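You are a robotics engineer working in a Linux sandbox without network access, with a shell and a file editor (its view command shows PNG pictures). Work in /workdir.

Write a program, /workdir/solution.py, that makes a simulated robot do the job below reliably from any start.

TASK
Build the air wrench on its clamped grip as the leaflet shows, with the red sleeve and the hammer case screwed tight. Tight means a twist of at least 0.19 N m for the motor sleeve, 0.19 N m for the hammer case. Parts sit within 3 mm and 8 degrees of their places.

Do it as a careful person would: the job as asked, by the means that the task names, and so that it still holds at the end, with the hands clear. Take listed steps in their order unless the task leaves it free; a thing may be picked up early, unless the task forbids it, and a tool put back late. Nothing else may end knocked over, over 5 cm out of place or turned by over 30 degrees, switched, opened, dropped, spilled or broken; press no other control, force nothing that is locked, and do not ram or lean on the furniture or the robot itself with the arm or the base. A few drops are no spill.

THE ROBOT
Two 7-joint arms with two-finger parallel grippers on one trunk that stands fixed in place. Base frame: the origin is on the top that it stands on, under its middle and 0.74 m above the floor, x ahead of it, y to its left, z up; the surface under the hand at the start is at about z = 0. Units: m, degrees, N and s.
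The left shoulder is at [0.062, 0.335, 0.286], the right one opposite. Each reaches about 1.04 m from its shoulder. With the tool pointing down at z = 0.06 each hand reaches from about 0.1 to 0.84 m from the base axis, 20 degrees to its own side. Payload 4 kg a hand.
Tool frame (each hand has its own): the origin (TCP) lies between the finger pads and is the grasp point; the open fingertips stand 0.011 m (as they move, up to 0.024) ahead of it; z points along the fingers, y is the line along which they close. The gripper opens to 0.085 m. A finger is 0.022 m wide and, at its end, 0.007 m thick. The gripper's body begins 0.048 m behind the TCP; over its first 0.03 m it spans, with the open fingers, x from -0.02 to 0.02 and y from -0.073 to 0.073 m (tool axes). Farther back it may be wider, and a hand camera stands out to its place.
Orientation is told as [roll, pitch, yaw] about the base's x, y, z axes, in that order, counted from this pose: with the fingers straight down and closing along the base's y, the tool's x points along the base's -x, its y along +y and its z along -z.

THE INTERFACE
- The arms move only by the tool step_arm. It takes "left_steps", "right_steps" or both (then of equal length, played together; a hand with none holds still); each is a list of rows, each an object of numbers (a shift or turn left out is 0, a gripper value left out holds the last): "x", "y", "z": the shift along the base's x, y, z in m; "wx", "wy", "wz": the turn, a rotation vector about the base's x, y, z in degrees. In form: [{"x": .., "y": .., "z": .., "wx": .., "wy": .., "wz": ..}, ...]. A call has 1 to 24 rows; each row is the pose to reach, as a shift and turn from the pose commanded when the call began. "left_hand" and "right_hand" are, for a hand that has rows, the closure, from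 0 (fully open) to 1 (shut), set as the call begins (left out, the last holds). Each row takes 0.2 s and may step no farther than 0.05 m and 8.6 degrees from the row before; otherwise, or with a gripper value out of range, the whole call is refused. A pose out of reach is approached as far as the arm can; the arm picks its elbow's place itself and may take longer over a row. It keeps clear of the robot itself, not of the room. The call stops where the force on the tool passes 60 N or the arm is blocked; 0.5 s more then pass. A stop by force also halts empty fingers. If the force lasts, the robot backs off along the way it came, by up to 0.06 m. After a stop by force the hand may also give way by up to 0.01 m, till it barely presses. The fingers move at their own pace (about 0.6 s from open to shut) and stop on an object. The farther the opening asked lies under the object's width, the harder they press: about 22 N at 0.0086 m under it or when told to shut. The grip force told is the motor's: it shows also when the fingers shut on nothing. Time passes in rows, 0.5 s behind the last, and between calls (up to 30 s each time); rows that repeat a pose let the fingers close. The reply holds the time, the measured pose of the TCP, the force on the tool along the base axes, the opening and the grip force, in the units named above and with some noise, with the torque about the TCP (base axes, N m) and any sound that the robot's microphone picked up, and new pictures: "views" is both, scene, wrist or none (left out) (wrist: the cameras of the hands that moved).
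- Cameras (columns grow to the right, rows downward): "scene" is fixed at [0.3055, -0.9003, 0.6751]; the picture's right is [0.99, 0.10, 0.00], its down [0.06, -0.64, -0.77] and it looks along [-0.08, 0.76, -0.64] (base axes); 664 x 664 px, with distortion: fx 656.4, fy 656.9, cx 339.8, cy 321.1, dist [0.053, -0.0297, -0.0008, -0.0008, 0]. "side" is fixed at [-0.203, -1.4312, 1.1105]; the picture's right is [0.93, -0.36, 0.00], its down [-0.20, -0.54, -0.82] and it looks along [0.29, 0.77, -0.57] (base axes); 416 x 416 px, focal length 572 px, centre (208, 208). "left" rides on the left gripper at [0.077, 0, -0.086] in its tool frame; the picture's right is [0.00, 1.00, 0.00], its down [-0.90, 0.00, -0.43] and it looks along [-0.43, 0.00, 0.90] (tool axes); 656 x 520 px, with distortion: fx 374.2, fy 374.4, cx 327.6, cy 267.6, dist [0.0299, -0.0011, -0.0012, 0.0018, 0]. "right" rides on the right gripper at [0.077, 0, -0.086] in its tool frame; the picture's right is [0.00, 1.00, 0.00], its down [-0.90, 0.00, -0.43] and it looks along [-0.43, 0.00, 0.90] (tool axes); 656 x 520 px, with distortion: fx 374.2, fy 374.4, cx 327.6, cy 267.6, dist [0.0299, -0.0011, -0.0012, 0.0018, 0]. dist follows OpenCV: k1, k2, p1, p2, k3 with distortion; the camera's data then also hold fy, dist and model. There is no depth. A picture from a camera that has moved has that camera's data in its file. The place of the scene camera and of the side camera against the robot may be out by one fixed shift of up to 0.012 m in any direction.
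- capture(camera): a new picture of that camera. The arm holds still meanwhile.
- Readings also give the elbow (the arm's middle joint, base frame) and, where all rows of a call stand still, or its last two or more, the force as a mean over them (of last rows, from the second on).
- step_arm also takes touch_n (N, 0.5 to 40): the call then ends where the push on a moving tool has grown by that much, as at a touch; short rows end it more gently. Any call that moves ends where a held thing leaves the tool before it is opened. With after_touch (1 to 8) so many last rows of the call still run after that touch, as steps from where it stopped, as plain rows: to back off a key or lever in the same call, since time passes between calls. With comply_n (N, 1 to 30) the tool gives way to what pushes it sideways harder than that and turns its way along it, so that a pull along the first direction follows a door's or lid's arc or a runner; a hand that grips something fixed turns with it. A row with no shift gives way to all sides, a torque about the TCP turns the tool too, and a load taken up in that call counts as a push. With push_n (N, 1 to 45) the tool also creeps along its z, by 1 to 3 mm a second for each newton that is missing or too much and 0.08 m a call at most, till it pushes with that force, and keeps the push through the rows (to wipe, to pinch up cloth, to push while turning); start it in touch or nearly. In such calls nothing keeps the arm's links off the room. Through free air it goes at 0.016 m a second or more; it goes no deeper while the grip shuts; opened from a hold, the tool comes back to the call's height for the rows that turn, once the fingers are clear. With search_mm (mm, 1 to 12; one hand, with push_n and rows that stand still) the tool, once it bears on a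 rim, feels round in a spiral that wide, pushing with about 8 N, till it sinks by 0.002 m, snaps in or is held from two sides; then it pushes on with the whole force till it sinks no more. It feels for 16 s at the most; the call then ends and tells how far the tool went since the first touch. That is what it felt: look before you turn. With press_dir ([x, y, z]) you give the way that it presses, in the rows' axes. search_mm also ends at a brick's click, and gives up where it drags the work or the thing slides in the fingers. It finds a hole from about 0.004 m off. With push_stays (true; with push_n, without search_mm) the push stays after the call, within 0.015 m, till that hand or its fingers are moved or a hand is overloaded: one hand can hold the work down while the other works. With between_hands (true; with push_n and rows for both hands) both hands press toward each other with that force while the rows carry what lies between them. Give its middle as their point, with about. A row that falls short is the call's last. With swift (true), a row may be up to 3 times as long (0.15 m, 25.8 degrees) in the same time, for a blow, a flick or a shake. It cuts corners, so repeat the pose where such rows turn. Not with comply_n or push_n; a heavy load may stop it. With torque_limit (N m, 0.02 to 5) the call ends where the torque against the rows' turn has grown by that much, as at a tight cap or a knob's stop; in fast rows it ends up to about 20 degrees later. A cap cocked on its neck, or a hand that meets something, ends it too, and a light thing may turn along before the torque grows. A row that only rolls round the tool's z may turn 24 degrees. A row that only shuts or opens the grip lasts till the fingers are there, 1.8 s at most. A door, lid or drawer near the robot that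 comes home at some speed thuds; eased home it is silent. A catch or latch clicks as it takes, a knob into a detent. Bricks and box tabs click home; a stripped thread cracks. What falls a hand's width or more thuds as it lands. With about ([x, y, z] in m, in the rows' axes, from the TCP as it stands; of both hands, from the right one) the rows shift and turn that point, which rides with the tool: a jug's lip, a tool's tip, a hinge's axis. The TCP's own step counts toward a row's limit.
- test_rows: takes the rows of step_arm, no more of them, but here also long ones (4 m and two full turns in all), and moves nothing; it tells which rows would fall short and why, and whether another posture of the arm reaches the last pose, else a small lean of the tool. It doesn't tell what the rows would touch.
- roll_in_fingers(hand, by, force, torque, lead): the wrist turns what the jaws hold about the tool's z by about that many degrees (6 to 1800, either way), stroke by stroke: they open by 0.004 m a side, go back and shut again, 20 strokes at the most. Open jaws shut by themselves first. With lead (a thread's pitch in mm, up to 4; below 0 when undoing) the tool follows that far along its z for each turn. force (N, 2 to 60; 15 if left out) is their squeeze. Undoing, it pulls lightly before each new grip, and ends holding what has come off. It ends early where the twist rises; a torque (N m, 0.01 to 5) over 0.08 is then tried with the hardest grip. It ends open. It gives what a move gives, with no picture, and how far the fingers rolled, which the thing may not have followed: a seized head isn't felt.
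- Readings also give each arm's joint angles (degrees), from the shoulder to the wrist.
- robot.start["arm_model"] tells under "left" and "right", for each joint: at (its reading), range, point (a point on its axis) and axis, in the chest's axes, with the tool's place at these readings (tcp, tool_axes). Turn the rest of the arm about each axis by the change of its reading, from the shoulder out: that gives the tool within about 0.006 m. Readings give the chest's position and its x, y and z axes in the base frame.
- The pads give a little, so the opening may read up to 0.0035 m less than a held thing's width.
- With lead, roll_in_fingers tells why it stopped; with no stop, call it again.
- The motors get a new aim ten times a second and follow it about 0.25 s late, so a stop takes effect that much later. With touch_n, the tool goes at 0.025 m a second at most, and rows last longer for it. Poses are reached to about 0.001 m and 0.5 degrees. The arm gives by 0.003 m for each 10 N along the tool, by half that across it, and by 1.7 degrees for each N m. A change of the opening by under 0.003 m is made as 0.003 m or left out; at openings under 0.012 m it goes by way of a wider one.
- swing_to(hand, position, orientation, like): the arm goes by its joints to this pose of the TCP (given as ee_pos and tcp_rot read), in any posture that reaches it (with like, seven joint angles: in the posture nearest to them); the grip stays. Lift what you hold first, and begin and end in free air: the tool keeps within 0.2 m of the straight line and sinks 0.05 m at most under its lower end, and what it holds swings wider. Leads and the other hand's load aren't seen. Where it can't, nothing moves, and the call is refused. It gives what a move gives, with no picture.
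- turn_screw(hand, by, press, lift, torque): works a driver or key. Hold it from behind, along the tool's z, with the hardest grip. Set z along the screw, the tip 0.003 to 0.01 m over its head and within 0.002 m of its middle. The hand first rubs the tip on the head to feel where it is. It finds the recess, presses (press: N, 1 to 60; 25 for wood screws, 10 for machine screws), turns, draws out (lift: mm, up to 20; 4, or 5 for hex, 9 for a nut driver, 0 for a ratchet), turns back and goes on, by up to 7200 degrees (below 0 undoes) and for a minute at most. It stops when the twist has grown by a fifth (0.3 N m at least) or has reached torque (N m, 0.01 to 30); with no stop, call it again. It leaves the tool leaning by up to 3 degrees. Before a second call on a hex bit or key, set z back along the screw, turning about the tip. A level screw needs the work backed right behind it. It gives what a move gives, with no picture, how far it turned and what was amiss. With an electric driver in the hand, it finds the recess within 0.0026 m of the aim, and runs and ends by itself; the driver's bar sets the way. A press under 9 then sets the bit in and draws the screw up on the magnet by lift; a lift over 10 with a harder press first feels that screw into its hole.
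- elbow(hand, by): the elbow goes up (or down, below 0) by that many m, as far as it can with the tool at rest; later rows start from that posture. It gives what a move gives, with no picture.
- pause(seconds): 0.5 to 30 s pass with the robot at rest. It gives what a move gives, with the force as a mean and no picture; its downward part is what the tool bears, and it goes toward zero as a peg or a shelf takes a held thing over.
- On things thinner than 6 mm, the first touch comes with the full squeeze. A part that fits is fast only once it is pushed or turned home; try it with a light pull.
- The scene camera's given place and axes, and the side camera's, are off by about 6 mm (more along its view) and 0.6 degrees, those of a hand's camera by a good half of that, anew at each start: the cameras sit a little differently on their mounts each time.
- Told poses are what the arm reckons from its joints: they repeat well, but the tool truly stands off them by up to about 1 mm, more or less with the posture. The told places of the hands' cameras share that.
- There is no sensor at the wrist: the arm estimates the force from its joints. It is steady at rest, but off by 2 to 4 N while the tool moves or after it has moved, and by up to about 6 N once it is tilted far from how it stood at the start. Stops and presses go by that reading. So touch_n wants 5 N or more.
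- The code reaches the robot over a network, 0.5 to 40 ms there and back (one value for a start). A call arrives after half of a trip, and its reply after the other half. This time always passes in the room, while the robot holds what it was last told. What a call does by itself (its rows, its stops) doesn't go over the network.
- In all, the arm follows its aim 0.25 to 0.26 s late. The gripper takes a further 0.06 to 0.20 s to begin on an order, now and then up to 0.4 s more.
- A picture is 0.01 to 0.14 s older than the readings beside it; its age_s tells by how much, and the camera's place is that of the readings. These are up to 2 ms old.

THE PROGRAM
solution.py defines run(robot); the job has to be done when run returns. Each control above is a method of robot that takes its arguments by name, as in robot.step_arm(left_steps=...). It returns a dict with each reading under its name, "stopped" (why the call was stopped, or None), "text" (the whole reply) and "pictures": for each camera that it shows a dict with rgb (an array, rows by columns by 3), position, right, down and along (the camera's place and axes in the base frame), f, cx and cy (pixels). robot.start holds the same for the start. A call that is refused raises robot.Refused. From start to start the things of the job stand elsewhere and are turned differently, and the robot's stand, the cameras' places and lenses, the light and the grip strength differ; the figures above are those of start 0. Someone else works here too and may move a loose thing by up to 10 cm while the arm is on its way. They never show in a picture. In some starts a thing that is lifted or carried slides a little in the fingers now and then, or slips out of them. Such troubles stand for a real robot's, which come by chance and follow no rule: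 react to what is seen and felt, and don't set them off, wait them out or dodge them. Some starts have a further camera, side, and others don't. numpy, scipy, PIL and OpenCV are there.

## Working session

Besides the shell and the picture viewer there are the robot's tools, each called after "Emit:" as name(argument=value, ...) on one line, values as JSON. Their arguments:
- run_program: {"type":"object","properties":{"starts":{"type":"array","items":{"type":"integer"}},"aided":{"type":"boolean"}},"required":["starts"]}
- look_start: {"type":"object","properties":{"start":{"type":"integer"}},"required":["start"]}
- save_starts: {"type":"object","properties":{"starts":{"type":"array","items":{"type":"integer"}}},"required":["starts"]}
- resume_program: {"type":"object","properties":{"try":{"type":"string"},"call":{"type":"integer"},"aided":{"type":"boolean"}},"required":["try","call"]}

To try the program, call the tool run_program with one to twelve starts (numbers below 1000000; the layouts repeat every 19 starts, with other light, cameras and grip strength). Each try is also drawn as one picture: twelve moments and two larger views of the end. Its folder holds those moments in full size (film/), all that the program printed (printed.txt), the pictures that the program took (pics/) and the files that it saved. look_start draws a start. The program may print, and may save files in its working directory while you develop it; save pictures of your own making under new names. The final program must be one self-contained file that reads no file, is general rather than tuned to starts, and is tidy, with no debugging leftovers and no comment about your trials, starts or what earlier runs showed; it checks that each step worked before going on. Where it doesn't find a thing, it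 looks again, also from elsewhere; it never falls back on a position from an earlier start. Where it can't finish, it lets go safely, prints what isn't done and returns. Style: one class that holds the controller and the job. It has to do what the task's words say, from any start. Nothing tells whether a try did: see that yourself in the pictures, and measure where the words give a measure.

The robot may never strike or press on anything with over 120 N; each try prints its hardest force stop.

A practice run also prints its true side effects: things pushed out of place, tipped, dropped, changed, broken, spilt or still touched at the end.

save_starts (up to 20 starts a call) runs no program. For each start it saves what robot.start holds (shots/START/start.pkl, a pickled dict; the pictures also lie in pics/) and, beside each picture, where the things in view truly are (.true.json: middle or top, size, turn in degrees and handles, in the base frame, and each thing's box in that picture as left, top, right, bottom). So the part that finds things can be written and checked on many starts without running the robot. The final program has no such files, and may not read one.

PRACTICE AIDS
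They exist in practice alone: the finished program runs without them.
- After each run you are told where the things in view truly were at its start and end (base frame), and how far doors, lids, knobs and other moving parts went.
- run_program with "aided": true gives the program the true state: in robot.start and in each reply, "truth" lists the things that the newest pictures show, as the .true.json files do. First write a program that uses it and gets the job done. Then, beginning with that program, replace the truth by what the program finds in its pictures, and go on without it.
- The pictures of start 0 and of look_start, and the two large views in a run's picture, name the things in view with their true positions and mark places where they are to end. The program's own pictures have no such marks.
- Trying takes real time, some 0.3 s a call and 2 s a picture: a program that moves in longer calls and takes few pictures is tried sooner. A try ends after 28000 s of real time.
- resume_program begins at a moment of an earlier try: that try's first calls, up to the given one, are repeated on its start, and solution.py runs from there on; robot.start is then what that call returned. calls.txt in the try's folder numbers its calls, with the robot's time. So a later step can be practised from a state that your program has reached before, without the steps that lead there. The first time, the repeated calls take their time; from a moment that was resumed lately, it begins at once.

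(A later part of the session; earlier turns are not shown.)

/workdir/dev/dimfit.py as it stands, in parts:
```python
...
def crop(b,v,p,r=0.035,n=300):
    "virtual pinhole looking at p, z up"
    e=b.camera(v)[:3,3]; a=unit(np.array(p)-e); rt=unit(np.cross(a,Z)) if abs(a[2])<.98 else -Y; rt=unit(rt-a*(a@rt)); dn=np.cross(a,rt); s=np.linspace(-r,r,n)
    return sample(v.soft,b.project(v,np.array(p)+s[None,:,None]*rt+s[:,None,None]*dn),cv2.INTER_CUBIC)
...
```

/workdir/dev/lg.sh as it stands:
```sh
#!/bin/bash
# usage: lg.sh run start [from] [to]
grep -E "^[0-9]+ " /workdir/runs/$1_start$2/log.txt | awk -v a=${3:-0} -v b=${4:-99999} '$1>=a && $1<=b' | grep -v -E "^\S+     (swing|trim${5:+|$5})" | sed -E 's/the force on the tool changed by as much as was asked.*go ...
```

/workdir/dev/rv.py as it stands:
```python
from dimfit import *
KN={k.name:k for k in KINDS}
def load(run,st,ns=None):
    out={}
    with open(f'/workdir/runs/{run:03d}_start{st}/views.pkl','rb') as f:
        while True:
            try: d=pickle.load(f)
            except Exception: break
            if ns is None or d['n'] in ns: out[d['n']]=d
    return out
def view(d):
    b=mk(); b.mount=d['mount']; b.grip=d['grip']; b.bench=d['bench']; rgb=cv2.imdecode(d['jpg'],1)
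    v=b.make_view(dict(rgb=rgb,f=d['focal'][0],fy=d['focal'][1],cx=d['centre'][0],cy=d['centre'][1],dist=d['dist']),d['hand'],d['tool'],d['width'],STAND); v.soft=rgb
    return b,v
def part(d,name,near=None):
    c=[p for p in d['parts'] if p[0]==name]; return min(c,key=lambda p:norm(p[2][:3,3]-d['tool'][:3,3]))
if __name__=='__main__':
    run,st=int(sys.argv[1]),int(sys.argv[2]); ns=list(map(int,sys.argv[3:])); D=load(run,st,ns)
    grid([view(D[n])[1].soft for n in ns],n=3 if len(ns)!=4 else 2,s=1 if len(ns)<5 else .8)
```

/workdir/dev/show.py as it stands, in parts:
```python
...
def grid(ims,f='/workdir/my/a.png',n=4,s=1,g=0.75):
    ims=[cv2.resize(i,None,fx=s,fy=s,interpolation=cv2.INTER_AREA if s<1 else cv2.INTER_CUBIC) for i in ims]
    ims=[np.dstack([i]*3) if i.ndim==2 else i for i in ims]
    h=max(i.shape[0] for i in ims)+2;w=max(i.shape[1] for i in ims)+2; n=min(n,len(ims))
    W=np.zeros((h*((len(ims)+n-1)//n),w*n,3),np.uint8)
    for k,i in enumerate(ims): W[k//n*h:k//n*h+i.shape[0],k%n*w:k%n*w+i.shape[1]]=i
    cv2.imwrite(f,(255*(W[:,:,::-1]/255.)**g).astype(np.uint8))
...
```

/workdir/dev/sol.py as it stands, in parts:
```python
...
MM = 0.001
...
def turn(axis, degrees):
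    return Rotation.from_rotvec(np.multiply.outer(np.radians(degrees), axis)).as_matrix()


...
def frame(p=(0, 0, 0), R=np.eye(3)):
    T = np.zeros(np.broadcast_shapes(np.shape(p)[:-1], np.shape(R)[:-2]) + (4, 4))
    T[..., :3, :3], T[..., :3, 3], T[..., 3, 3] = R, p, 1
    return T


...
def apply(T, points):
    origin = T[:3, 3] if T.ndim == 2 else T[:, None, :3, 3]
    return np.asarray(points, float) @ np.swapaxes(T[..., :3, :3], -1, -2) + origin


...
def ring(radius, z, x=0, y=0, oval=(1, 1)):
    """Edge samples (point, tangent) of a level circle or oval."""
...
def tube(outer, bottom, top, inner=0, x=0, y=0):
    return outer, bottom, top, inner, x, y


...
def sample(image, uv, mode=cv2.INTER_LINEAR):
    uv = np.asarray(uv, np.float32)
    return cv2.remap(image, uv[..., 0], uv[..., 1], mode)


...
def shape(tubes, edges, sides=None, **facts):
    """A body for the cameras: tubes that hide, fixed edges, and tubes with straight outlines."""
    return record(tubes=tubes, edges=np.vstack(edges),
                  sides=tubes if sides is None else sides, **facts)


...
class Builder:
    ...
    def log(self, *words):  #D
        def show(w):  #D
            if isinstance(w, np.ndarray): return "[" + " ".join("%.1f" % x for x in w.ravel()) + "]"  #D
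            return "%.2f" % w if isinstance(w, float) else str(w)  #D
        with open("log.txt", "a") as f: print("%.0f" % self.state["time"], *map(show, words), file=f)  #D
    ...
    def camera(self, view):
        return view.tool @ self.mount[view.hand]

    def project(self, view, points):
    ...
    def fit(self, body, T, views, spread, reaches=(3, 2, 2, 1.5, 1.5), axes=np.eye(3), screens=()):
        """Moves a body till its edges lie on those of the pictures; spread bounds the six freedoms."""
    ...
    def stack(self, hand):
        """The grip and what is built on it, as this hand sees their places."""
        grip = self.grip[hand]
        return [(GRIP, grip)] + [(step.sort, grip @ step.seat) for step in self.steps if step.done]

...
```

View /workdir/my/leaf.png

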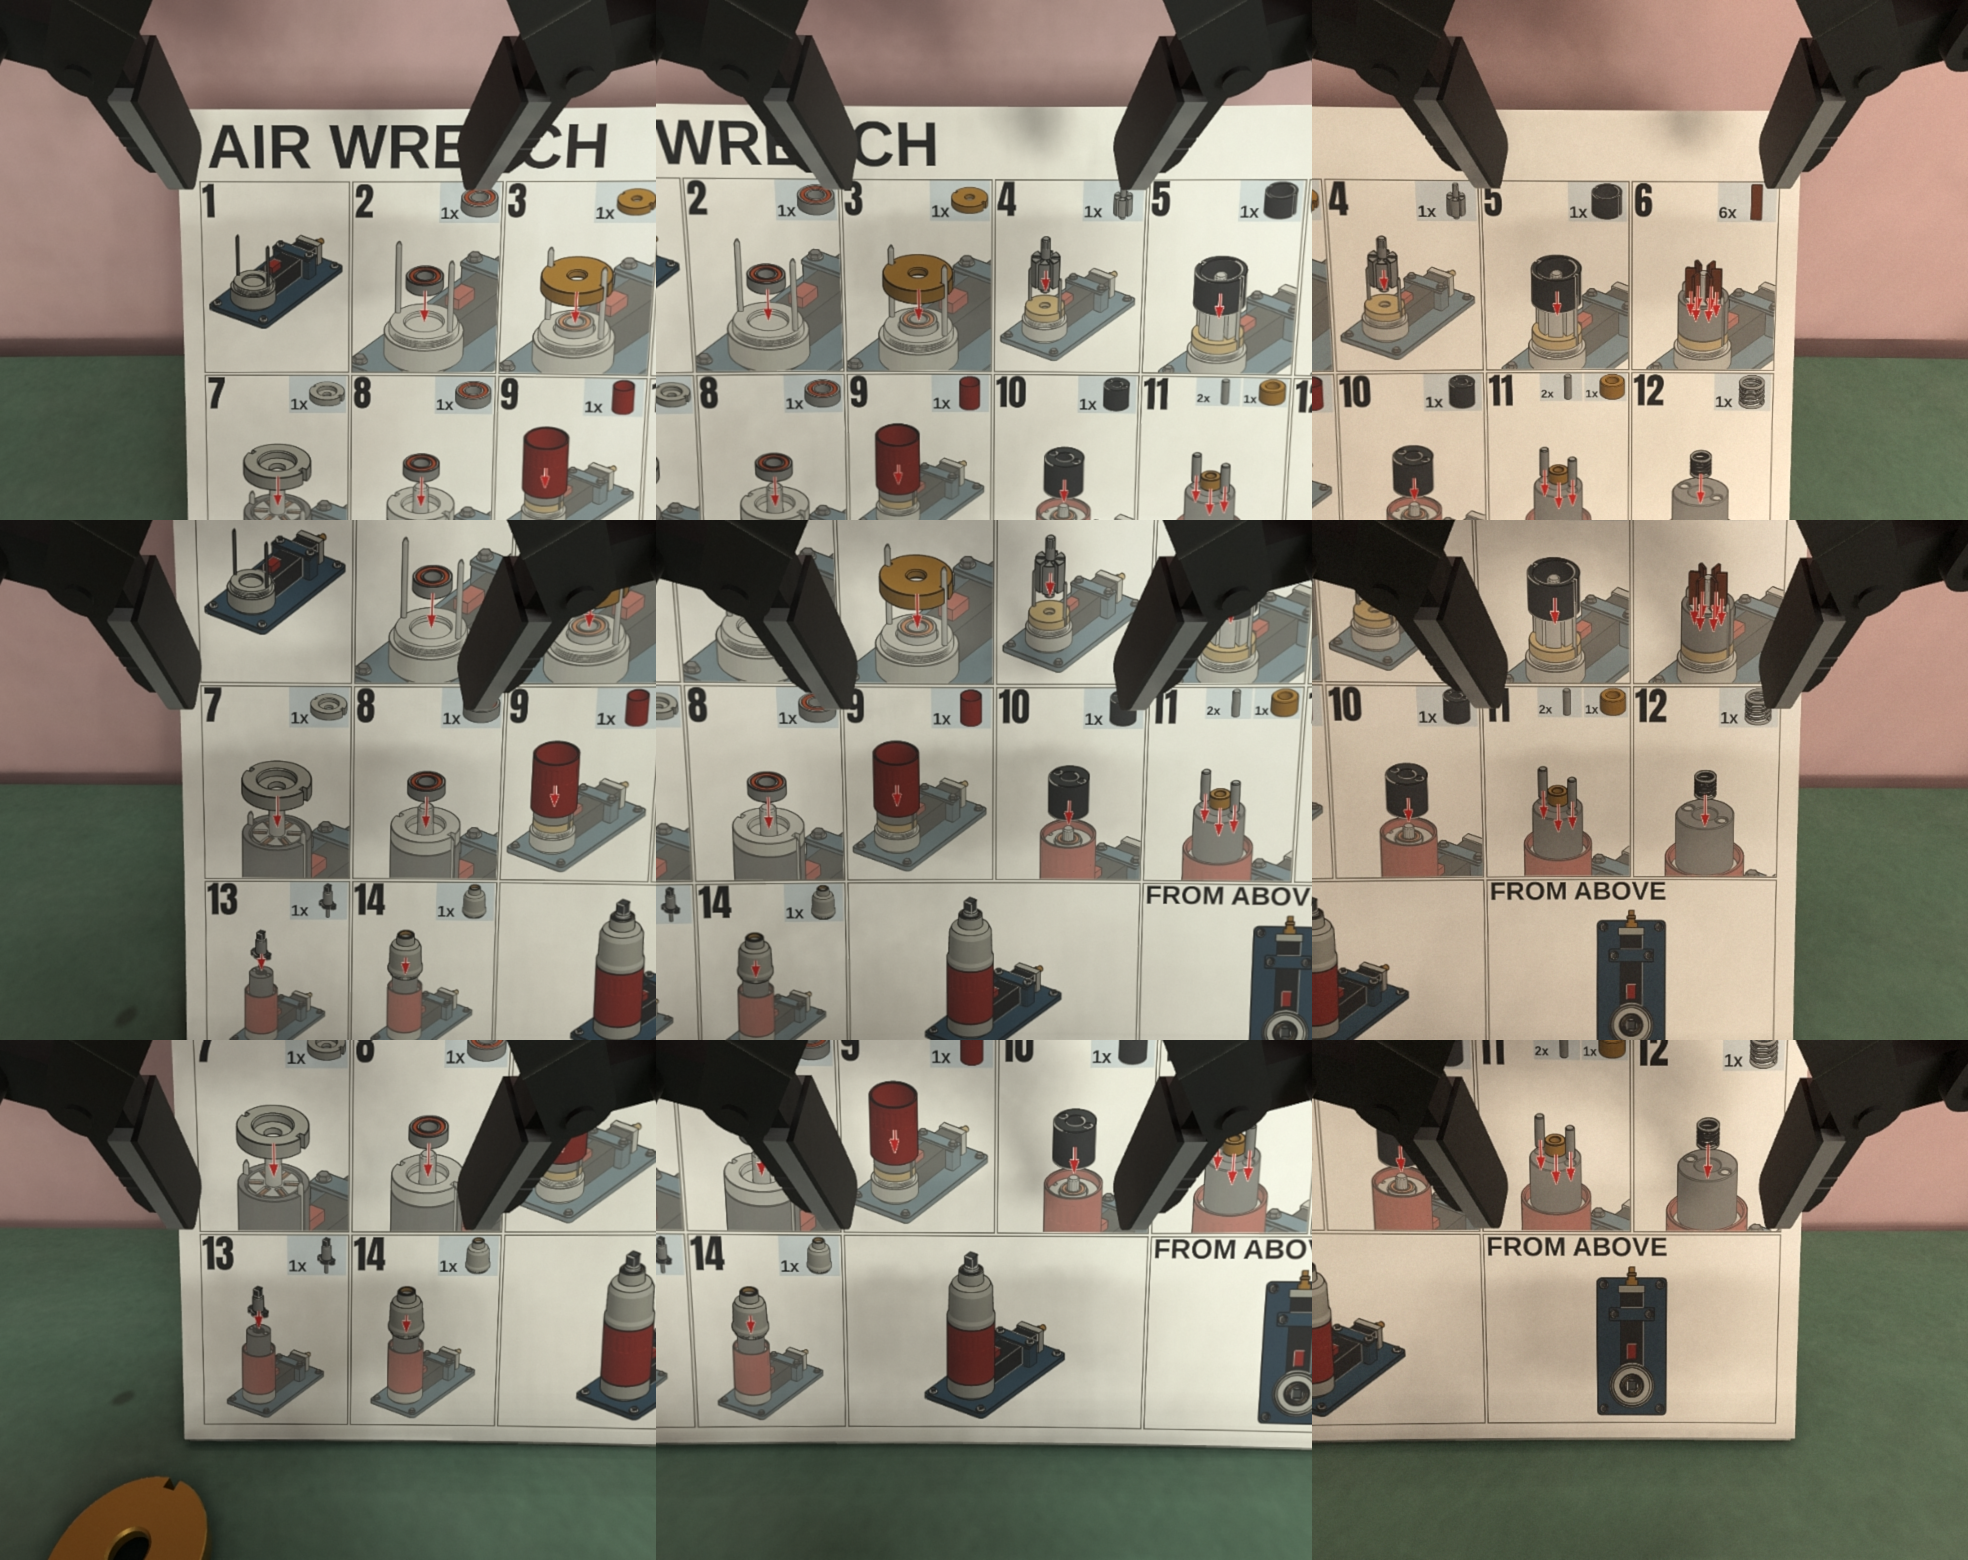

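```bash
cd /workdir/dev; cat > t1.py <<'E'
from rv import *
D=load(11,14)
for n in (1,2,3,50,52,55): print(n, str(D[n]['truth'])[:700])
E
python3 t1.py; cat ../runs/011_start14/printed.txt | head -30; ls ../runs/011_start14/pics | head; ls ../shots/0 ../shots/0/pics; grep -l -i sleeve ../shots/*/pics/*.true.json | head -40
```

```text
1 [{'name': 'sealed bearing', 'centre': [0.511, -0.11, 0.005], 'size': [0.028, 0.028, 0.01], 'yaw': 90.0, 'tilt': 0, 'foot_top_z': [0.0, 0.01]}, {'name': 'sealed bearing', 'centre': [0.122, 0.102, 0.005], 'size': [0.028, 0.028, 0.01], 'yaw': -171.0, 'tilt': 0, 'foot_top_z': [0.0, 0.01]}, {'name': 'bronze end plate', 'centre': [0.316, -0.012, 0.006], 'size': [0.051, 0.052, 0.012], 'yaw': -128.0, 'tilt': 0, 'foot_top_z': [0.0, 0.012]}, {'name': 'vane rotor', 'centre': [0.214, -0.136, 0.041], 'size': [0.038, 0.038, 0.082], 'yaw': 26.0, 'tilt': 0, 'foot_top_z': [0.0, 0.082]}, {'name': 'motor cylinder', 'centre': [0.472, 0.278, 0.02], 'size': [0.051, 0.052, 0.04], 'yaw': 26.0, 'tilt': 0, 'foot_top_
2 [{'name': 'sealed bearing', 'centre': [0.511, -0.11, 0.005], 'size': [0.028, 0.028, 0.01], 'yaw': 90.0, 'tilt': 0, 'foot_top_z': [0.0, 0.01]}, {'name': 'sealed bearing', 'centre': [0.122, 0.102, 0.005], 'size': [0.028, 0.028, 0.01], 'yaw': -171.0, 'tilt': 0, 'foot_top_z': [0.0, 0.01]}, {'name': 'bronze end plate', 'centre': [0.316, -0.012, 0.006], 'size': [0.051, 0.052, 0.012], 'yaw': -128.0, 'tilt': 0, 'foot_top_z': [0.0, 0.012]}, {'name': 'vane rotor', 'centre': [0.214, -0.136, 0.041], 'size': [0.038, 0.038, 0.082], 'yaw': 26.0, 'tilt': 0, 'foot_top_z': [0.0, 0.082]}, {'name': 'motor cylinder', 'centre': [0.472, 0.278, 0.02], 'size': [0.051, 0.052, 0.04], 'yaw': 26.0, 'tilt': 0, 'foot_top_
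3 [{'name': 'sealed bearing', 'centre': [0.511, -0.11, 0.005], 'size': [0.028, 0.028, 0.01], 'yaw': 90.0, 'tilt': 0, 'foot_top_z': [0.0, 0.01]}, {'name': 'sealed bearing', 'centre': [0.122, 0.102, 0.005], 'size': [0.028, 0.028, 0.01], 'yaw': -171.0, 'tilt': 0, 'foot_top_z': [0.0, 0.01]}, {'name': 'bronze end plate', 'centre': [0.316, -0.012, 0.006], 'size': [0.051, 0.052, 0.012], 'yaw': -128.0, 'tilt': 0, 'foot_top_z': [0.0, 0.012]}, {'name': 'vane rotor', 'centre': [0.214, -0.136, 0.041], 'size': [0.038, 0.038, 0.082], 'yaw': 26.0, 'tilt': 0, 'foot_top_z': [0.0, 0.082]}, {'name': 'motor cylinder', 'centre': [0.472, 0.278, 0.02], 'size': [0.051, 0.052, 0.04], 'yaw': 26.0, 'tilt': 0, 'foot_top_
50 [{'name': 'sealed bearing', 'centre': [0.302, -0.124, 0.154], 'size': [0.028, 0.028, 0.01], 'yaw': 179.0, 'tilt': 0, 'foot_top_z': [0.149, 0.159]}, {'name': 'sealed bearing', 'centre': [0.302, -0.125, 0.043], 'size': [0.028, 0.028, 0.01], 'yaw': -151.0, 'tilt': 0, 'foot_top_z': [0.038, 0.048]}, {'name': 'bronze end plate', 'centre': [0.302, -0.125, 0.048], 'size': [0.051, 0.052, 0.012], 'yaw': -81.0, 'tilt': 0, 'foot_top_z': [0.042, 0.054]}, {'name': 'vane rotor', 'centre': [0.302, -0.126, 0.082], 'size': [0.038, 0.038, 0.082], 'yaw': 37.0, 'tilt': 0, 'foot_top_z': [0.041, 0.123]}, {'name': 'motor cylinder', 'centre': [0.302, -0.125, 0.074], 'size': [0.051, 0.052, 0.04], 'yaw': -81.0, 'tilt'
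52 [{'name': 'sealed bearing', 'centre': [0.302, -0.125, 0.105], 'size': [0.028, 0.028, 0.01], 'yaw': 179.0, 'tilt': 0, 'foot_top_z': [0.1, 0.11]}, {'name': 'sealed bearing', 'centre': [0.302, -0.125, 0.043], 'size': [0.028, 0.028, 0.01], 'yaw': -151.0, 'tilt': 0, 'foot_top_z': [0.038, 0.048]}, {'name': 'bronze end plate', 'centre': [0.302, -0.125, 0.048], 'size': [0.051, 0.052, 0.012], 'yaw': -81.0, 'tilt': 0, 'foot_top_z': [0.042, 0.054]}, {'name': 'vane rotor', 'centre': [0.302, -0.126, 0.082], 'size': [0.038, 0.038, 0.082], 'yaw': 37.0, 'tilt': 0, 'foot_top_z': [0.041, 0.123]}, {'name': 'motor cylinder', 'centre': [0.302, -0.125, 0.074], 'size': [0.051, 0.052, 0.04], 'yaw': -81.0, 'tilt': 0
55 [{'name': 'sealed bearing', 'centre': [0.302, -0.125, 0.105], 'size': [0.028, 0.028, 0.01], 'yaw': 179.0, 'tilt': 0, 'foot_top_z': [0.1, 0.11]}, {'name': 'sealed bearing', 'centre': [0.302, -0.125, 0.043], 'size': [0.028, 0.028, 0.01], 'yaw': -151.0, 'tilt': 0, 'foot_top_z': [0.038, 0.048]}, {'name': 'bronze end plate', 'centre': [0.302, -0.125, 0.048], 'size': [0.051, 0.052, 0.012], 'yaw': -81.0, 'tilt': 0, 'foot_top_z': [0.042, 0.054]}, {'name': 'vane rotor', 'centre': [0.302, -0.126, 0.082], 'size': [0.038, 0.038, 0.082], 'yaw': 37.0, 'tilt': 0, 'foot_top_z': [0.041, 0.123]}, {'name': 'motor cylinder', 'centre': [0.302, -0.125, 0.074], 'size': [0.051, 0.052, 0.04], 'yaw': -81.0, 'tilt': 0
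Gave up: the sleeve doesn't come tight. Not built in: sleeve, cage, pin, pin, bush, spring, anvil, case
000_left.json
000_left.png
000_right.json
000_right.png
000_scene.json
000_scene.png
000_side.json
000_side.png
006_left.json
006_left.png
../shots/0:
pics
start.pkl

../shots/0/pics:
000_left.json
000_left.png
000_left.true.json
000_right.json
000_right.png
000_right.true.json
000_scene.json
000_scene.png
000_scene.true.json
000_side.json
000_side.png
000_side.true.json
```

```bash
cd /workdir/dev; for s in 14 15 0 12 13 16 17 18 1; do echo -n "$s: "; ./lg.sh 011 $s | awk '/PICK sleeve/{p=1} /PICK cage/{if(p)exit} p' | grep -E "look|PICK" | awk '/PICK/{printf "| P%s %s ", $4,$9} /look/{printf "%s ",$3}'; echo; done; cat > t1.py <<'E'
from rv import *
import re
ims=[]
for st in (14,15,0,12,13,16,17,18,1):
    L=open(f'../runs/011_start{st}/log.txt').read().split('\n'); k=max(i for i,l in enumerate(L) if 'seen sleeve' in l); n=int(L[k-1].split()[-1])
    d=load(11,st,[n])[n]; b,v=view(d); T=part(d,'sleeve')[2]
    im=crop(b,v,apply(T,[0,0,.07]),0.045,480); im=(255*(im/255.)**.7).astype(np.uint8); cv2.putText(im,str(st),(5,20),0,.7,(255,255,0),2); ims.append(im)
grid(ims,n=3)
E
python3 t1.py
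```

```text
14: | P90.00 60.00 52 53 | P0.00 60.00 54 55 
15: | P90.00 60.00 51 52 | P0.00 60.00 53 54 
0: | P0.00 60.00 57 58 59 
12: | P90.00 60.00 63 64 | P0.00 60.00 65 66 67 
13: | P90.00 60.00 53 54 55 56 | P90.00 60.00 57 58 | P0.00 60.00 59 60 61 
16: | P90.00 60.00 58 59 | P0.00 60.00 60 61 62 
17: | P90.00 60.00 57 58 | P0.00 60.00 59 60 61 
18: | P90.00 60.00 54 55 | P90.00 60.00 56 57 | P0.00 60.00 58 59 60 
1: | P90.00 60.00 67 | P90.00 60.00 68 69 | P90.00 60.00 70 71 | P0.00 60.00 72 73 74 75 | P90.00 60.00 76 77 78 79 | P90.00 60.00 80 81 | P0.00 60.00 82 83 84 
```

View /workdir/my/a.png

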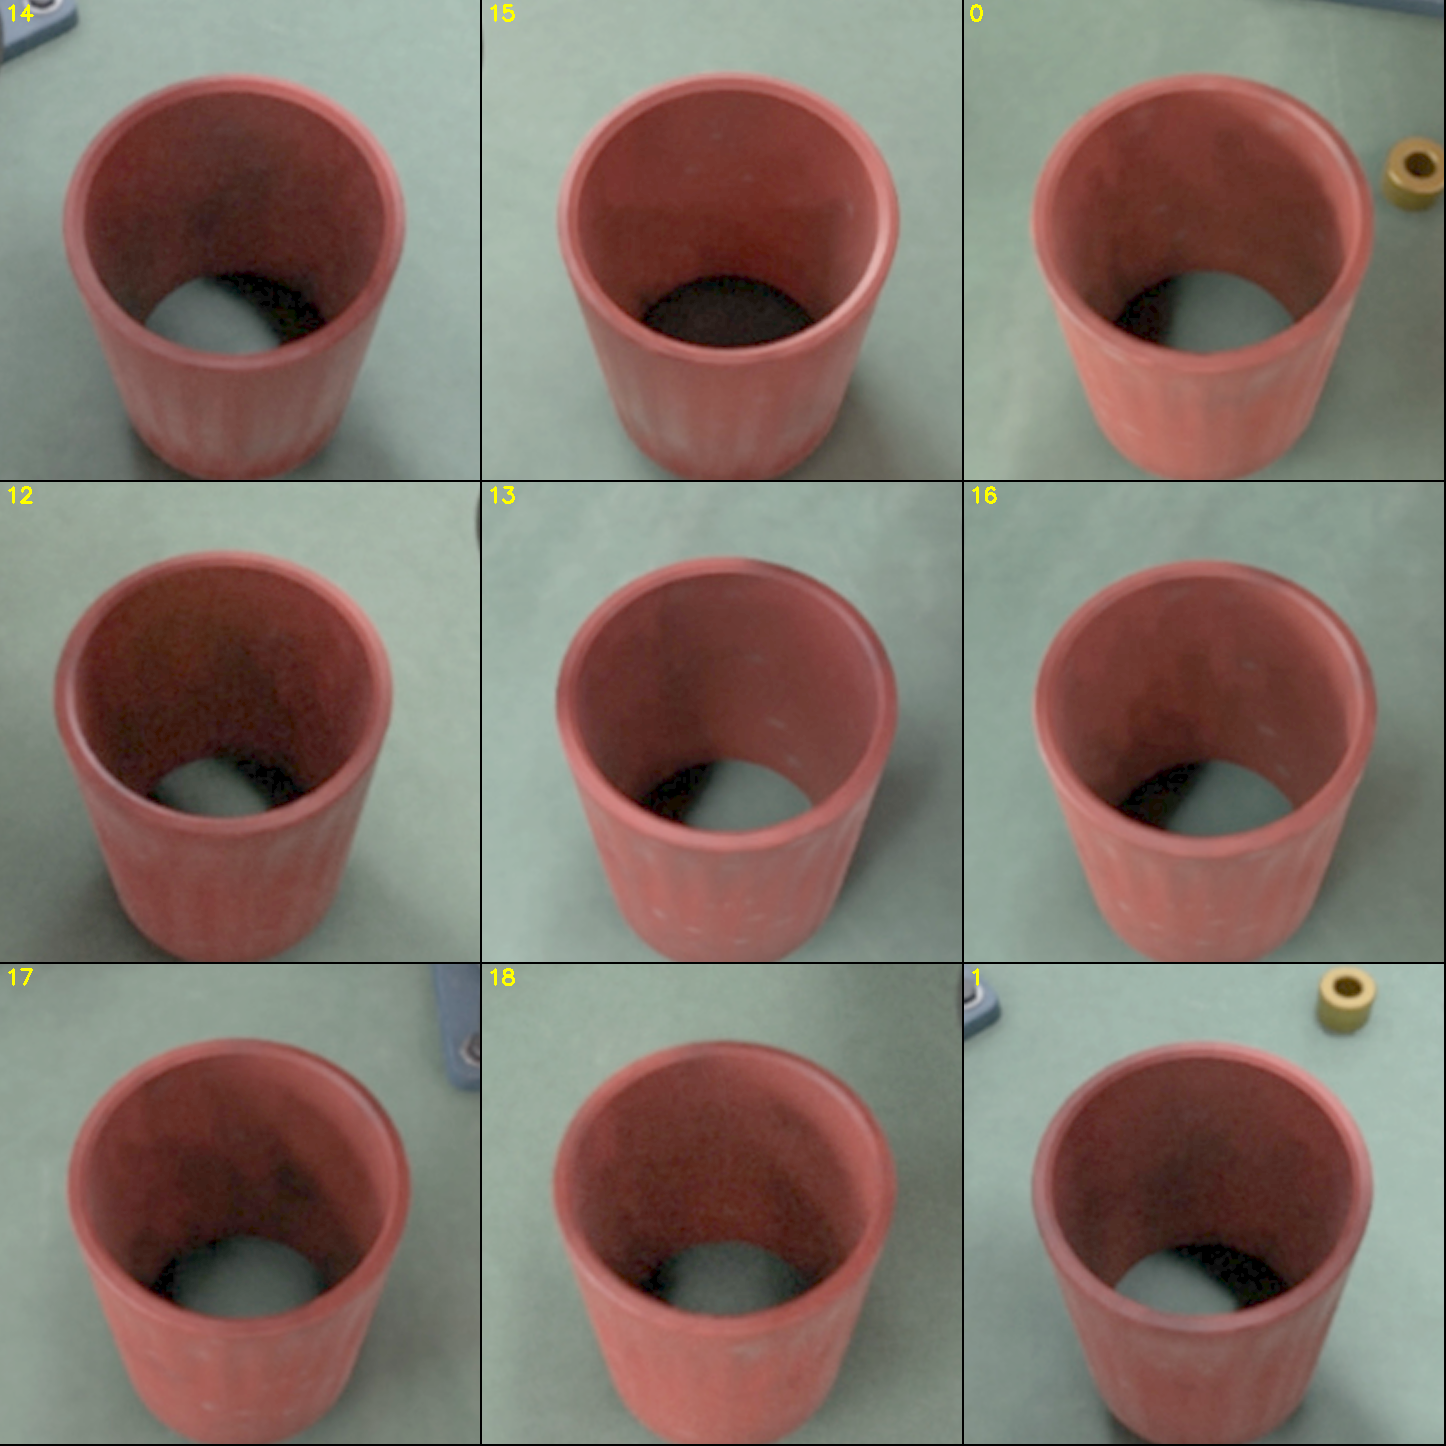

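```bash
cd /workdir/dev; cat > t1.py <<'E'
from rv import *
import re
ims=[]
for st in (14,15,0,12,13,16,17,18,1):
    L=open(f'../runs/011_start{st}/log.txt').read().split('\n'); k=max(i for i,l in enumerate(L) if 'seen sleeve' in l); n=int(L[k-1].split()[-1])
    row=[]
    for m in (n,n+1):
        d=load(11,st,[m])[m]; b,v=view(d)
        T=part(d,'sleeve')[2] if m==n else d['tool']@d['held'][1]
        if T[2,2]<0: T=T@frame(Z*.082,turn(Y,180))
        body=shape([tube(30,0,82,27)],[ring(29.95,81.5)])
        T,_=b.fit(body,T,[v],[.003,.003,.001,0.5,0.5,0],(6,4,3,2,2))
        e=apply(inv(T),b.camera(v)[:3,3]); a0=math.atan2(e[1],e[0])
        a,r=np.meshgrid(a0+np.linspace(0,2*np.pi,700),np.arange(32,22,-0.08))
        im=sample(v.soft,b.project(v,apply(T,np.stack([r*np.cos(a),r*np.sin(a),0*r+82],-1).reshape(-1,3)*MM).reshape(*r.shape,3)),cv2.INTER_CUBIC)
        im=(255*(im/im.max())**.8).astype(np.uint8); cv2.putText(im,str(st),(5,20),0,.7,(255,255,0),2); ims.append(im)
grid(ims,n=2)
E
python3 t1.py
```

```text
(no output)
```

View /workdir/my/a.png

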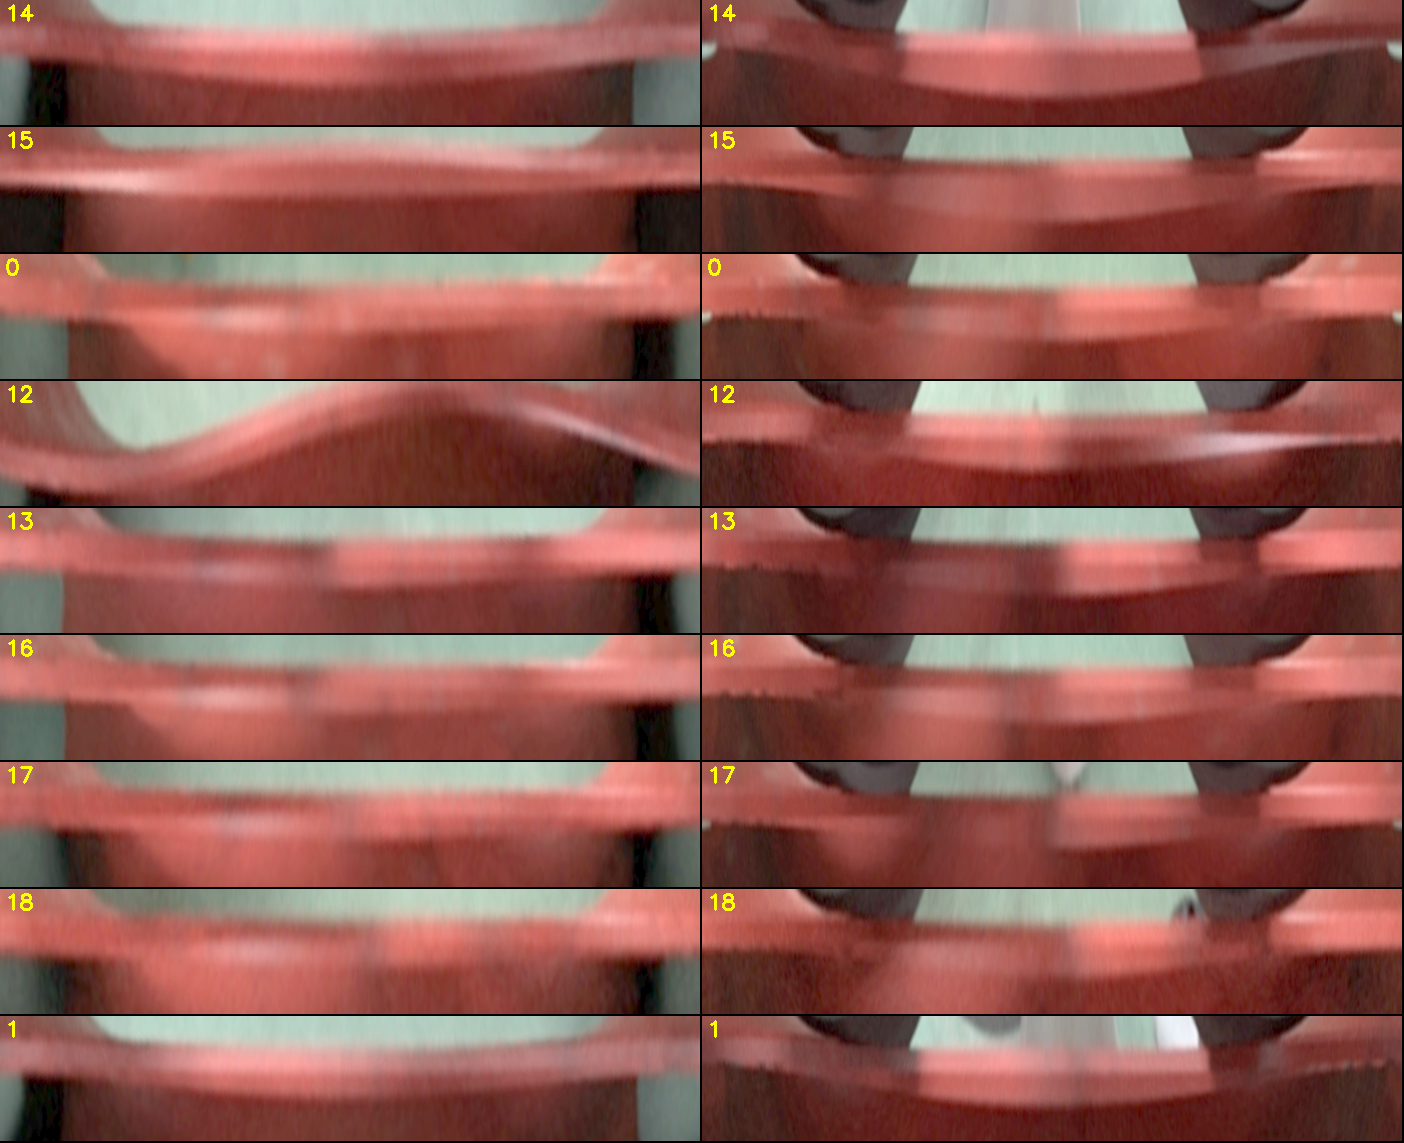

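```bash
cd /workdir/dev; for s in 1 3 13 16 18 12 0 14 15 17; do echo "== $s"; ./lg.sh 011 $s | grep -E -B3 "MISHAP|LOST" | grep -v -E "look|^--" | cut -c1-200 | awk -v s=$s '(s==0||s==12)&&/case/{exit} (s==16&&/anvil/){exit} {print}' | head -48; done
```

```text
== 1
110   at [-0.2 0.1 -0.4] False False
111   shut 27.60 [0.2 -0.0 -0.2] [-1.4 -0.3 -1.7]
116 STOP left stopped (left hand): the held thing left the tool; the commanded pose is now the measured  [206.0 336.4 3.5] [508.6 211.7 157.7] 
116 LOST bearing 0.00 [508.8 211.7 134.4]
116 MISHAP the bearing is not in the fingers
143   at [-0.4 0.1 0.1] False False
145   shut 28.00 [-0.4 -0.3 0.1] [0.6 0.7 0.3]
146 STOP left the held thing left the tool; the commanded pose is now the  [0.5 0.3 0.6] [459.4 146.9 58.5] 
146 LOST bearing 14.70 [459.8 147.1 34.9]
146 MISHAP the bearing is not in the fingers
180   at [0.1 -0.3 -0.0] False False
181   shut 28.00 [0.0 -0.3 -0.1] [-0.5 1.4 -0.5]
186 STOP left stopped (left hand): the held thing left the tool; the commanded pose is now the measured  [96.2 137.1 -16.3] [398.9 12.2 138.0] 
186 LOST bearing 0.00 [398.9 12.3 114.6]
186 MISHAP the bearing is not in the fingers
457   at [-0.4 -0.4 -0.3] False False
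458   shut 3.20 [0.5 -0.4 -0.2] [-0.3 1.1 0.2]
459 STOP left the held thing left the tool; the commanded pose is now the  [0.6 -0.5 -4.9] [413.0 112.2 80.6] 
459 LOST vane 0.00 [409.1 111.6 47.7]
459 MISHAP the vane is not in the fingers
557 PICK sleeve 90.00 [311.5 -529.6 29.4] right 60.00 [250.0 -55.0] 14.72 73.00 [260.0 40.0 40.4]
567   seen sleeve 0.60 [-80.3 13.7] [0.0 0.0 -180.0]
567 MISHAP the sleeve is turned
615 REFUSED it found no way there; nothing moved [48.3 15.4 -11.1 122.8 110.4 -11.8 -92.4] [39.4 31.4 -5.5 111.0 32.8 29.5 -61.5]
615 REFUSED it found no way there; nothing moved [48.3 15.4 -11.1 122.8 110.4 -11.8 -92.4] [43.9 23.4 -8.3 116.9 71.6 8.8 -76.9]
625 STOP right stopped (right hand): the arm was blocked (hand on something outside); the commanded pose  [65.5 -94.0 -48.8] [336.5 -60.4 60.1] 
625 MISHAP the right arm was held up
638 PICK sleeve 0.00 [260.0 40.0 40.4] right 60.00  0.01 73.00 None
642   seen sleeve 0.04 [-1.7 4.1] 
642 MISHAP the sleeve is not where it was
668   seen sleeve 0.57 [0.5 -0.8] [0.0 0.0 -0.1]
671   at [0.1 -0.1 -0.2] False False
673   shut 59.50 [-0.1 0.0 -0.4] [-2.4 4.8 0.9]
675 LOST sleeve 51.40 [273.3 32.2 60.2]
675 MISHAP the sleeve is not in the fingers
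1121 PICK case 0.00 [280.0 120.0 40.4] right 54.50  0.02 67.50 None
1131   seen case 0.17 [-0.2 0.9] 
1131 MISHAP the case is not where it was
== 3
298   at [-0.4 0.1 0.1] False False
299   shut 3.20 [0.2 0.2 0.1] [0.3 -1.0 -2.2]
303 STOP left stopped (left hand): the held thing left the tool; the commanded pose is now the measured  [117.0 261.5 -111.5] [350.5 283.6 119.9] 
303 LOST vane 0.00 [355.1 284.3 86.7]
303 MISHAP the vane is not in the fingers
344   at [-0.1 -0.2 -0.1] False False
345   shut 3.20 [0.1 -0.1 -0.1] [0.8 -0.9 0.2]
346 STOP left the held thing left the tool; the commanded pose is now the  [-0.0 0.2 -9.0] [337.2 365.4 76.5] 
346 LOST vane 0.00 [341.7 366.3 43.5]
346 MISHAP the vane is not in the fingers
== 13
438 PICK sleeve 90.00 [251.1 -215.3 29.4] left 60.00 [270.0 -90.0] 6.29 73.00 [140.0 -160.0 29.4]
448   seen sleeve 0.04 [81.9 20.5] [0.0 0.0 170.5]
448 MISHAP the sleeve is not where it was
868   seen case 0.24 [-1.5 -1.4] [0.0 -0.0 -0.0]
874 STOP right  [7.9 -3.0 13.5] [620.2 -446.5 54.7] -0.36, 0.22, 0.24]
874 MISHAP the right arm was held up
876 STOP right  [-8.2 2.8 -12.8] [612.0 -443.7 81.9]  44.4]
876 MISHAP the right arm was held up
== 16
210 PICK cylinder 0.00 [177.3 200.2 19.4] right 52.00 [180.0 0.0] 0.37 65.00 None
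215   seen cylinder 0.03 [-2.5 -3.6] [0.0 0.0 -18.9]
215 MISHAP the cylinder is not where it was
410 PICK vane 0.00 [403.0 145.3 22.4] left 3.00 [180.0 0.0 4.5] 1.02 16.00 None
419   seen vane 0.43 [-1.7 1.9] [0.0 0.0 -29.8]
419 MISHAP the vane is turned
== 18
984   in True 122.17 want 111.50 [2.4 -2.3] [-3.1 -2.7 0.2]
1001   search 121.57 None on: [0.0001, -0.0001, 0.2858]
1008 MISHAP the case doesn't go in
== 12
436 PICK vane 0.00 [341.0 457.2 22.4] left 3.00 [180.0 0.0 4.5] 1.03 16.00 None
443   seen vane 0.17 [3.3 4.1] [0.0 0.0 32.0]
443 MISHAP the vane is not where it was
1156   in True 162.57 want 111.50 [-4.1 -2.8] [-0.4 -0.4 0.5]
1173   search 161.87 None est position: [-0.0, 0.0001, 0.2858]
== 0
351   at [0.0 -0.2 0.2] False False
352   shut 3.20 [0.1 -0.2 0.2] [0.4 -1.0 1.0]
354 STOP left the held thing left the tool; the commanded pose is now the  [0.1 -0.6 -0.2] [412.0 112.2 85.3] 
354 LOST vane 0.00 [407.7 111.6 52.0]
354 MISHAP the vane is not in the fingers
1005   in True 148.91 want 111.50 [-1.2 -3.0] [1.7 2.2 -0.2]
1022   search 148.51 None ion: [0.0001, 0.0001, 0.2855]
== 14
== 15
== 17
```

```bash
cd /workdir/dev; ./lg.sh 011 3 290 480 | grep -v -E "  at |shut|held|sight|  in " | cut -c1-160 | head -60;  ./lg.sh 011 3 480 | grep -E "PICK|SEEK|FOUND|MISH|FAIL" | head -20; ./lg.sh 011 1 455 520 | grep -E "PICK|SEEK|FOUND|MISH|FAIL|look|seen"; ./lg.sh 011 0 350 400 | grep -E "PICK|SEEK|FOUND|MISH|FAIL|look|seen"
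```

```text
290     look 35
290   check 0.06 2.00 else 0.16 10.00
290 PICK vane 0.00 [351.7 296.6 22.4] left 3.00 [180.0 0.0 -4.5] 1.61 16.00 None
296     look 36
296   seen vane 0.41 [1.0 0.4] [0.0 0.0 -0.5]
303 LOST vane 0.00 [355.1 284.3 86.7]
303 MISHAP the vane is not in the fingers
305 SEEK ['vane'] [355.1 284.3 86.7]
308     look 37
313     look 38
321     look 39
321   FOUND vane 0.26 0.8335947 [358.2 322.1 9.4] 56.92
321 PICK vane 0.00 [341.4 365.4 22.4] left 3.00 [180.0 0.0 -4.5] 1.70 16.00 None
341     look 40
341   seen vane 0.43 [0.3 0.5] [0.0 0.0 1.7]
346 LOST vane 0.00 [341.7 366.3 43.5]
346 MISHAP the vane is not in the fingers
348 SEEK ['vane'] [341.7 366.3 43.5]
351     look 41
356     look 42
365     look 43
365   FOUND vane 0.36 0.49092218 [340.2 365.7 22.4] 0.00
365 PICK vane 0.00 [340.2 365.7 22.4] left 3.00 [180.0 0.0 -4.5] 1.72 16.00 None
375     look 44
375   seen vane 0.41 [0.9 -0.0] [0.0 0.0 0.4]
387     look 45
393     look 46
393   check 0.12 2.00 else 0.12 4.00
393 PICK vane 0.00 [346.3 331.7 22.4] left 3.00 [180.0 0.0 4.5] 1.15 16.00 None
399     look 47
399   seen vane 0.32 [0.4 2.9] [0.0 0.0 -14.0]
410     look 48
417     look 49
417   check 0.32 0.00 else 0.30 4.00
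417 PICK bearing 0.00 [273.6 324.6 4.4] right 28.00 [250.0 0.0] 0.84 41.00 [120.0 140.0 4.4]
430     look 50
430   seen bearing 0.37 [0.4 -0.4] 
441     look 51
445   down True [0.3 0.2 -0.2] [0.0 -1.3 0.8]
447 PICK cage 0.00 [136.0 -26.1 21.2] right 44.00 [280.0 0.0] 0.01 57.00 [220.0 180.0 21.2]
452     look 52
452   seen cage 0.46 [0.2 0.2] 
464     look 53
468   down True [-0.3 0.1 0.2] [-1.0 -1.2 -2.5]
470 PICK alloy plate 0.00 [480.9 372.7 5.4] left 52.00 [180.0 0.0] 0.21 65.00 [120.0 -80.0 5.4]
500 PICK bush 0.00 [436.9 199.7 5.4] left 18.00 [210.0 0.0] 0.86 31.00 [220.0 -140.0 5.4]
523 PICK cage 0.00 [220.0 180.0 21.2] right 44.00 [270.0 0.0] 0.21 57.00 [220.0 180.0 21.2]
553 PICK cage 0.00 [220.0 180.0 21.2] right 44.00 [270.0 0.0] 0.01 57.00 [220.0 180.0 21.2]
573 PICK cage 0.00 [220.0 180.0 21.2] right 44.00 [270.0 0.0] 0.01 57.00 [220.0 180.0 21.2]
593 PICK cage 0.00 [220.0 180.0 21.2] right 44.00 [270.0 0.0] 0.01 57.00 [220.0 180.0 21.2]
613 PICK cage 0.00 [220.0 180.0 21.2] right 44.00 [270.0 0.0] 0.01 57.00 [220.0 180.0 21.2]
635 PICK cage 0.00 [220.0 180.0 21.2] right 44.00 [270.0 0.0] 0.01 57.00 [220.0 180.0 21.2]
655 PICK cage 0.00 [220.0 180.0 21.2] right 44.00 [270.0 0.0] 0.01 57.00 [220.0 180.0 21.2]
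676 PICK cage 0.00 [220.0 180.0 21.2] right 44.00 [270.0 0.0] 0.01 57.00 [220.0 180.0 21.2]
698 PICK cage 0.00 [220.0 180.0 21.2] right 44.00 [270.0 0.0] 0.01 57.00 [220.0 180.0 21.2]
718 PICK cage 0.00 [220.0 180.0 21.2] right 44.00 [270.0 0.0] 0.01 57.00 [220.0 180.0 21.2]
738 PICK cage 0.00 [220.0 180.0 21.2] right 44.00 [270.0 0.0] 0.01 57.00 [220.0 180.0 21.2]
759 PICK cage 0.00 [220.0 180.0 21.2] right 44.00 [270.0 0.0] 0.01 57.00 [220.0 180.0 21.2]
781 FAILED no attempt led anywhere
455     look 54
455   seen vane 0.47 [0.8 0.5] [0.0 0.0 -1.7]
459 MISHAP the vane is not in the fingers
462 SEEK ['vane'] [409.1 111.6 47.7]
466     look 55
471     look 56
480     look 57
480   FOUND vane 0.41 0.53188884 [407.3 111.7 22.4] 0.00
480 PICK vane 0.00 [407.3 111.7 22.4] left 3.00 [180.0 0.0 4.5] 0.92 16.00 None
491     look 58
491   seen vane 0.47 [0.6 0.4] [0.0 0.0 -0.0]
500     look 59
507     look 60
507 PICK alloy plate 0.00 [241.9 -215.1 5.4] left 52.00 [200.0 0.0] 0.92 65.00 None
514     look 61
514   seen alloy plate 0.51 [0.2 -0.7] [0.0 0.0 1.1]
354 MISHAP the vane is not in the fingers
356 SEEK ['vane'] [407.7 111.6 52.0]
361     look 43
365     look 44
374     look 45
374   FOUND vane 0.35 0.56008136 [406.7 112.2 22.4] 0.00
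374 PICK vane 0.00 [406.7 112.2 22.4] left 3.00 [180.0 0.0 4.5] 0.93 16.00 None
385     look 46
385   seen vane 0.44 [1.0 0.0] [0.0 0.0 -0.1]
395     look 47
```

```bash
cd /workdir/dev; cat > t1.py <<'E'
from rv import *
D=load(11,3,[37,38,39,47,36,44]); ims=[]
for n in D:
    b,v=view(D[n]); ims.append(crop(b,v,[.35,.32,.02],0.075,520))
    print(n,[ (t['centre'],t['yaw'],t['tilt']) for t in D[n]['truth'] if 'vane' in t['name'] and 'rotor' not in t['name'] and t['centre'][2]<.05])
print([t for t in D[n]['truth'] if 'rack' in t['name'] or 'block' in t['name']], set(t['name'] for t in D[n]['truth']))
grid(ims,n=3)
E
python3 t1.py
```

```text
36 [([0.34, 0.366, 0.023], 9.0, 0), ([0.346, 0.331, 0.023], 9.0, 0), ([0.351, 0.297, 0.023], 9.0, 0)]
37 [([0.34, 0.366, 0.023], 9.0, 0), ([0.346, 0.333, 0.023], 9.0, 6), ([0.348, 0.313, 0.022], 9.0, 71)]
38 [([0.34, 0.366, 0.023], 9.0, 0), ([0.346, 0.333, 0.023], 9.0, 6), ([0.348, 0.313, 0.022], 9.0, 71)]
39 [([0.34, 0.366, 0.023], 9.0, 0), ([0.346, 0.333, 0.023], 9.0, 6), ([0.348, 0.313, 0.022], 9.0, 71)]
44 [([0.34, 0.366, 0.023], 9.0, 0), ([0.346, 0.333, 0.023], 9.0, 6), ([0.348, 0.313, 0.022], 9.0, 71)]
47 [([0.346, 0.333, 0.023], 9.0, 6), ([0.348, 0.313, 0.022], 9.0, 71)]
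[] {'vane', 'vane rotor', 'alloy end plate', 'cam bush', 'motor cylinder', 'sealed bearing', 'hammer pin', 'hammer cage', 'bronze end plate'}
```

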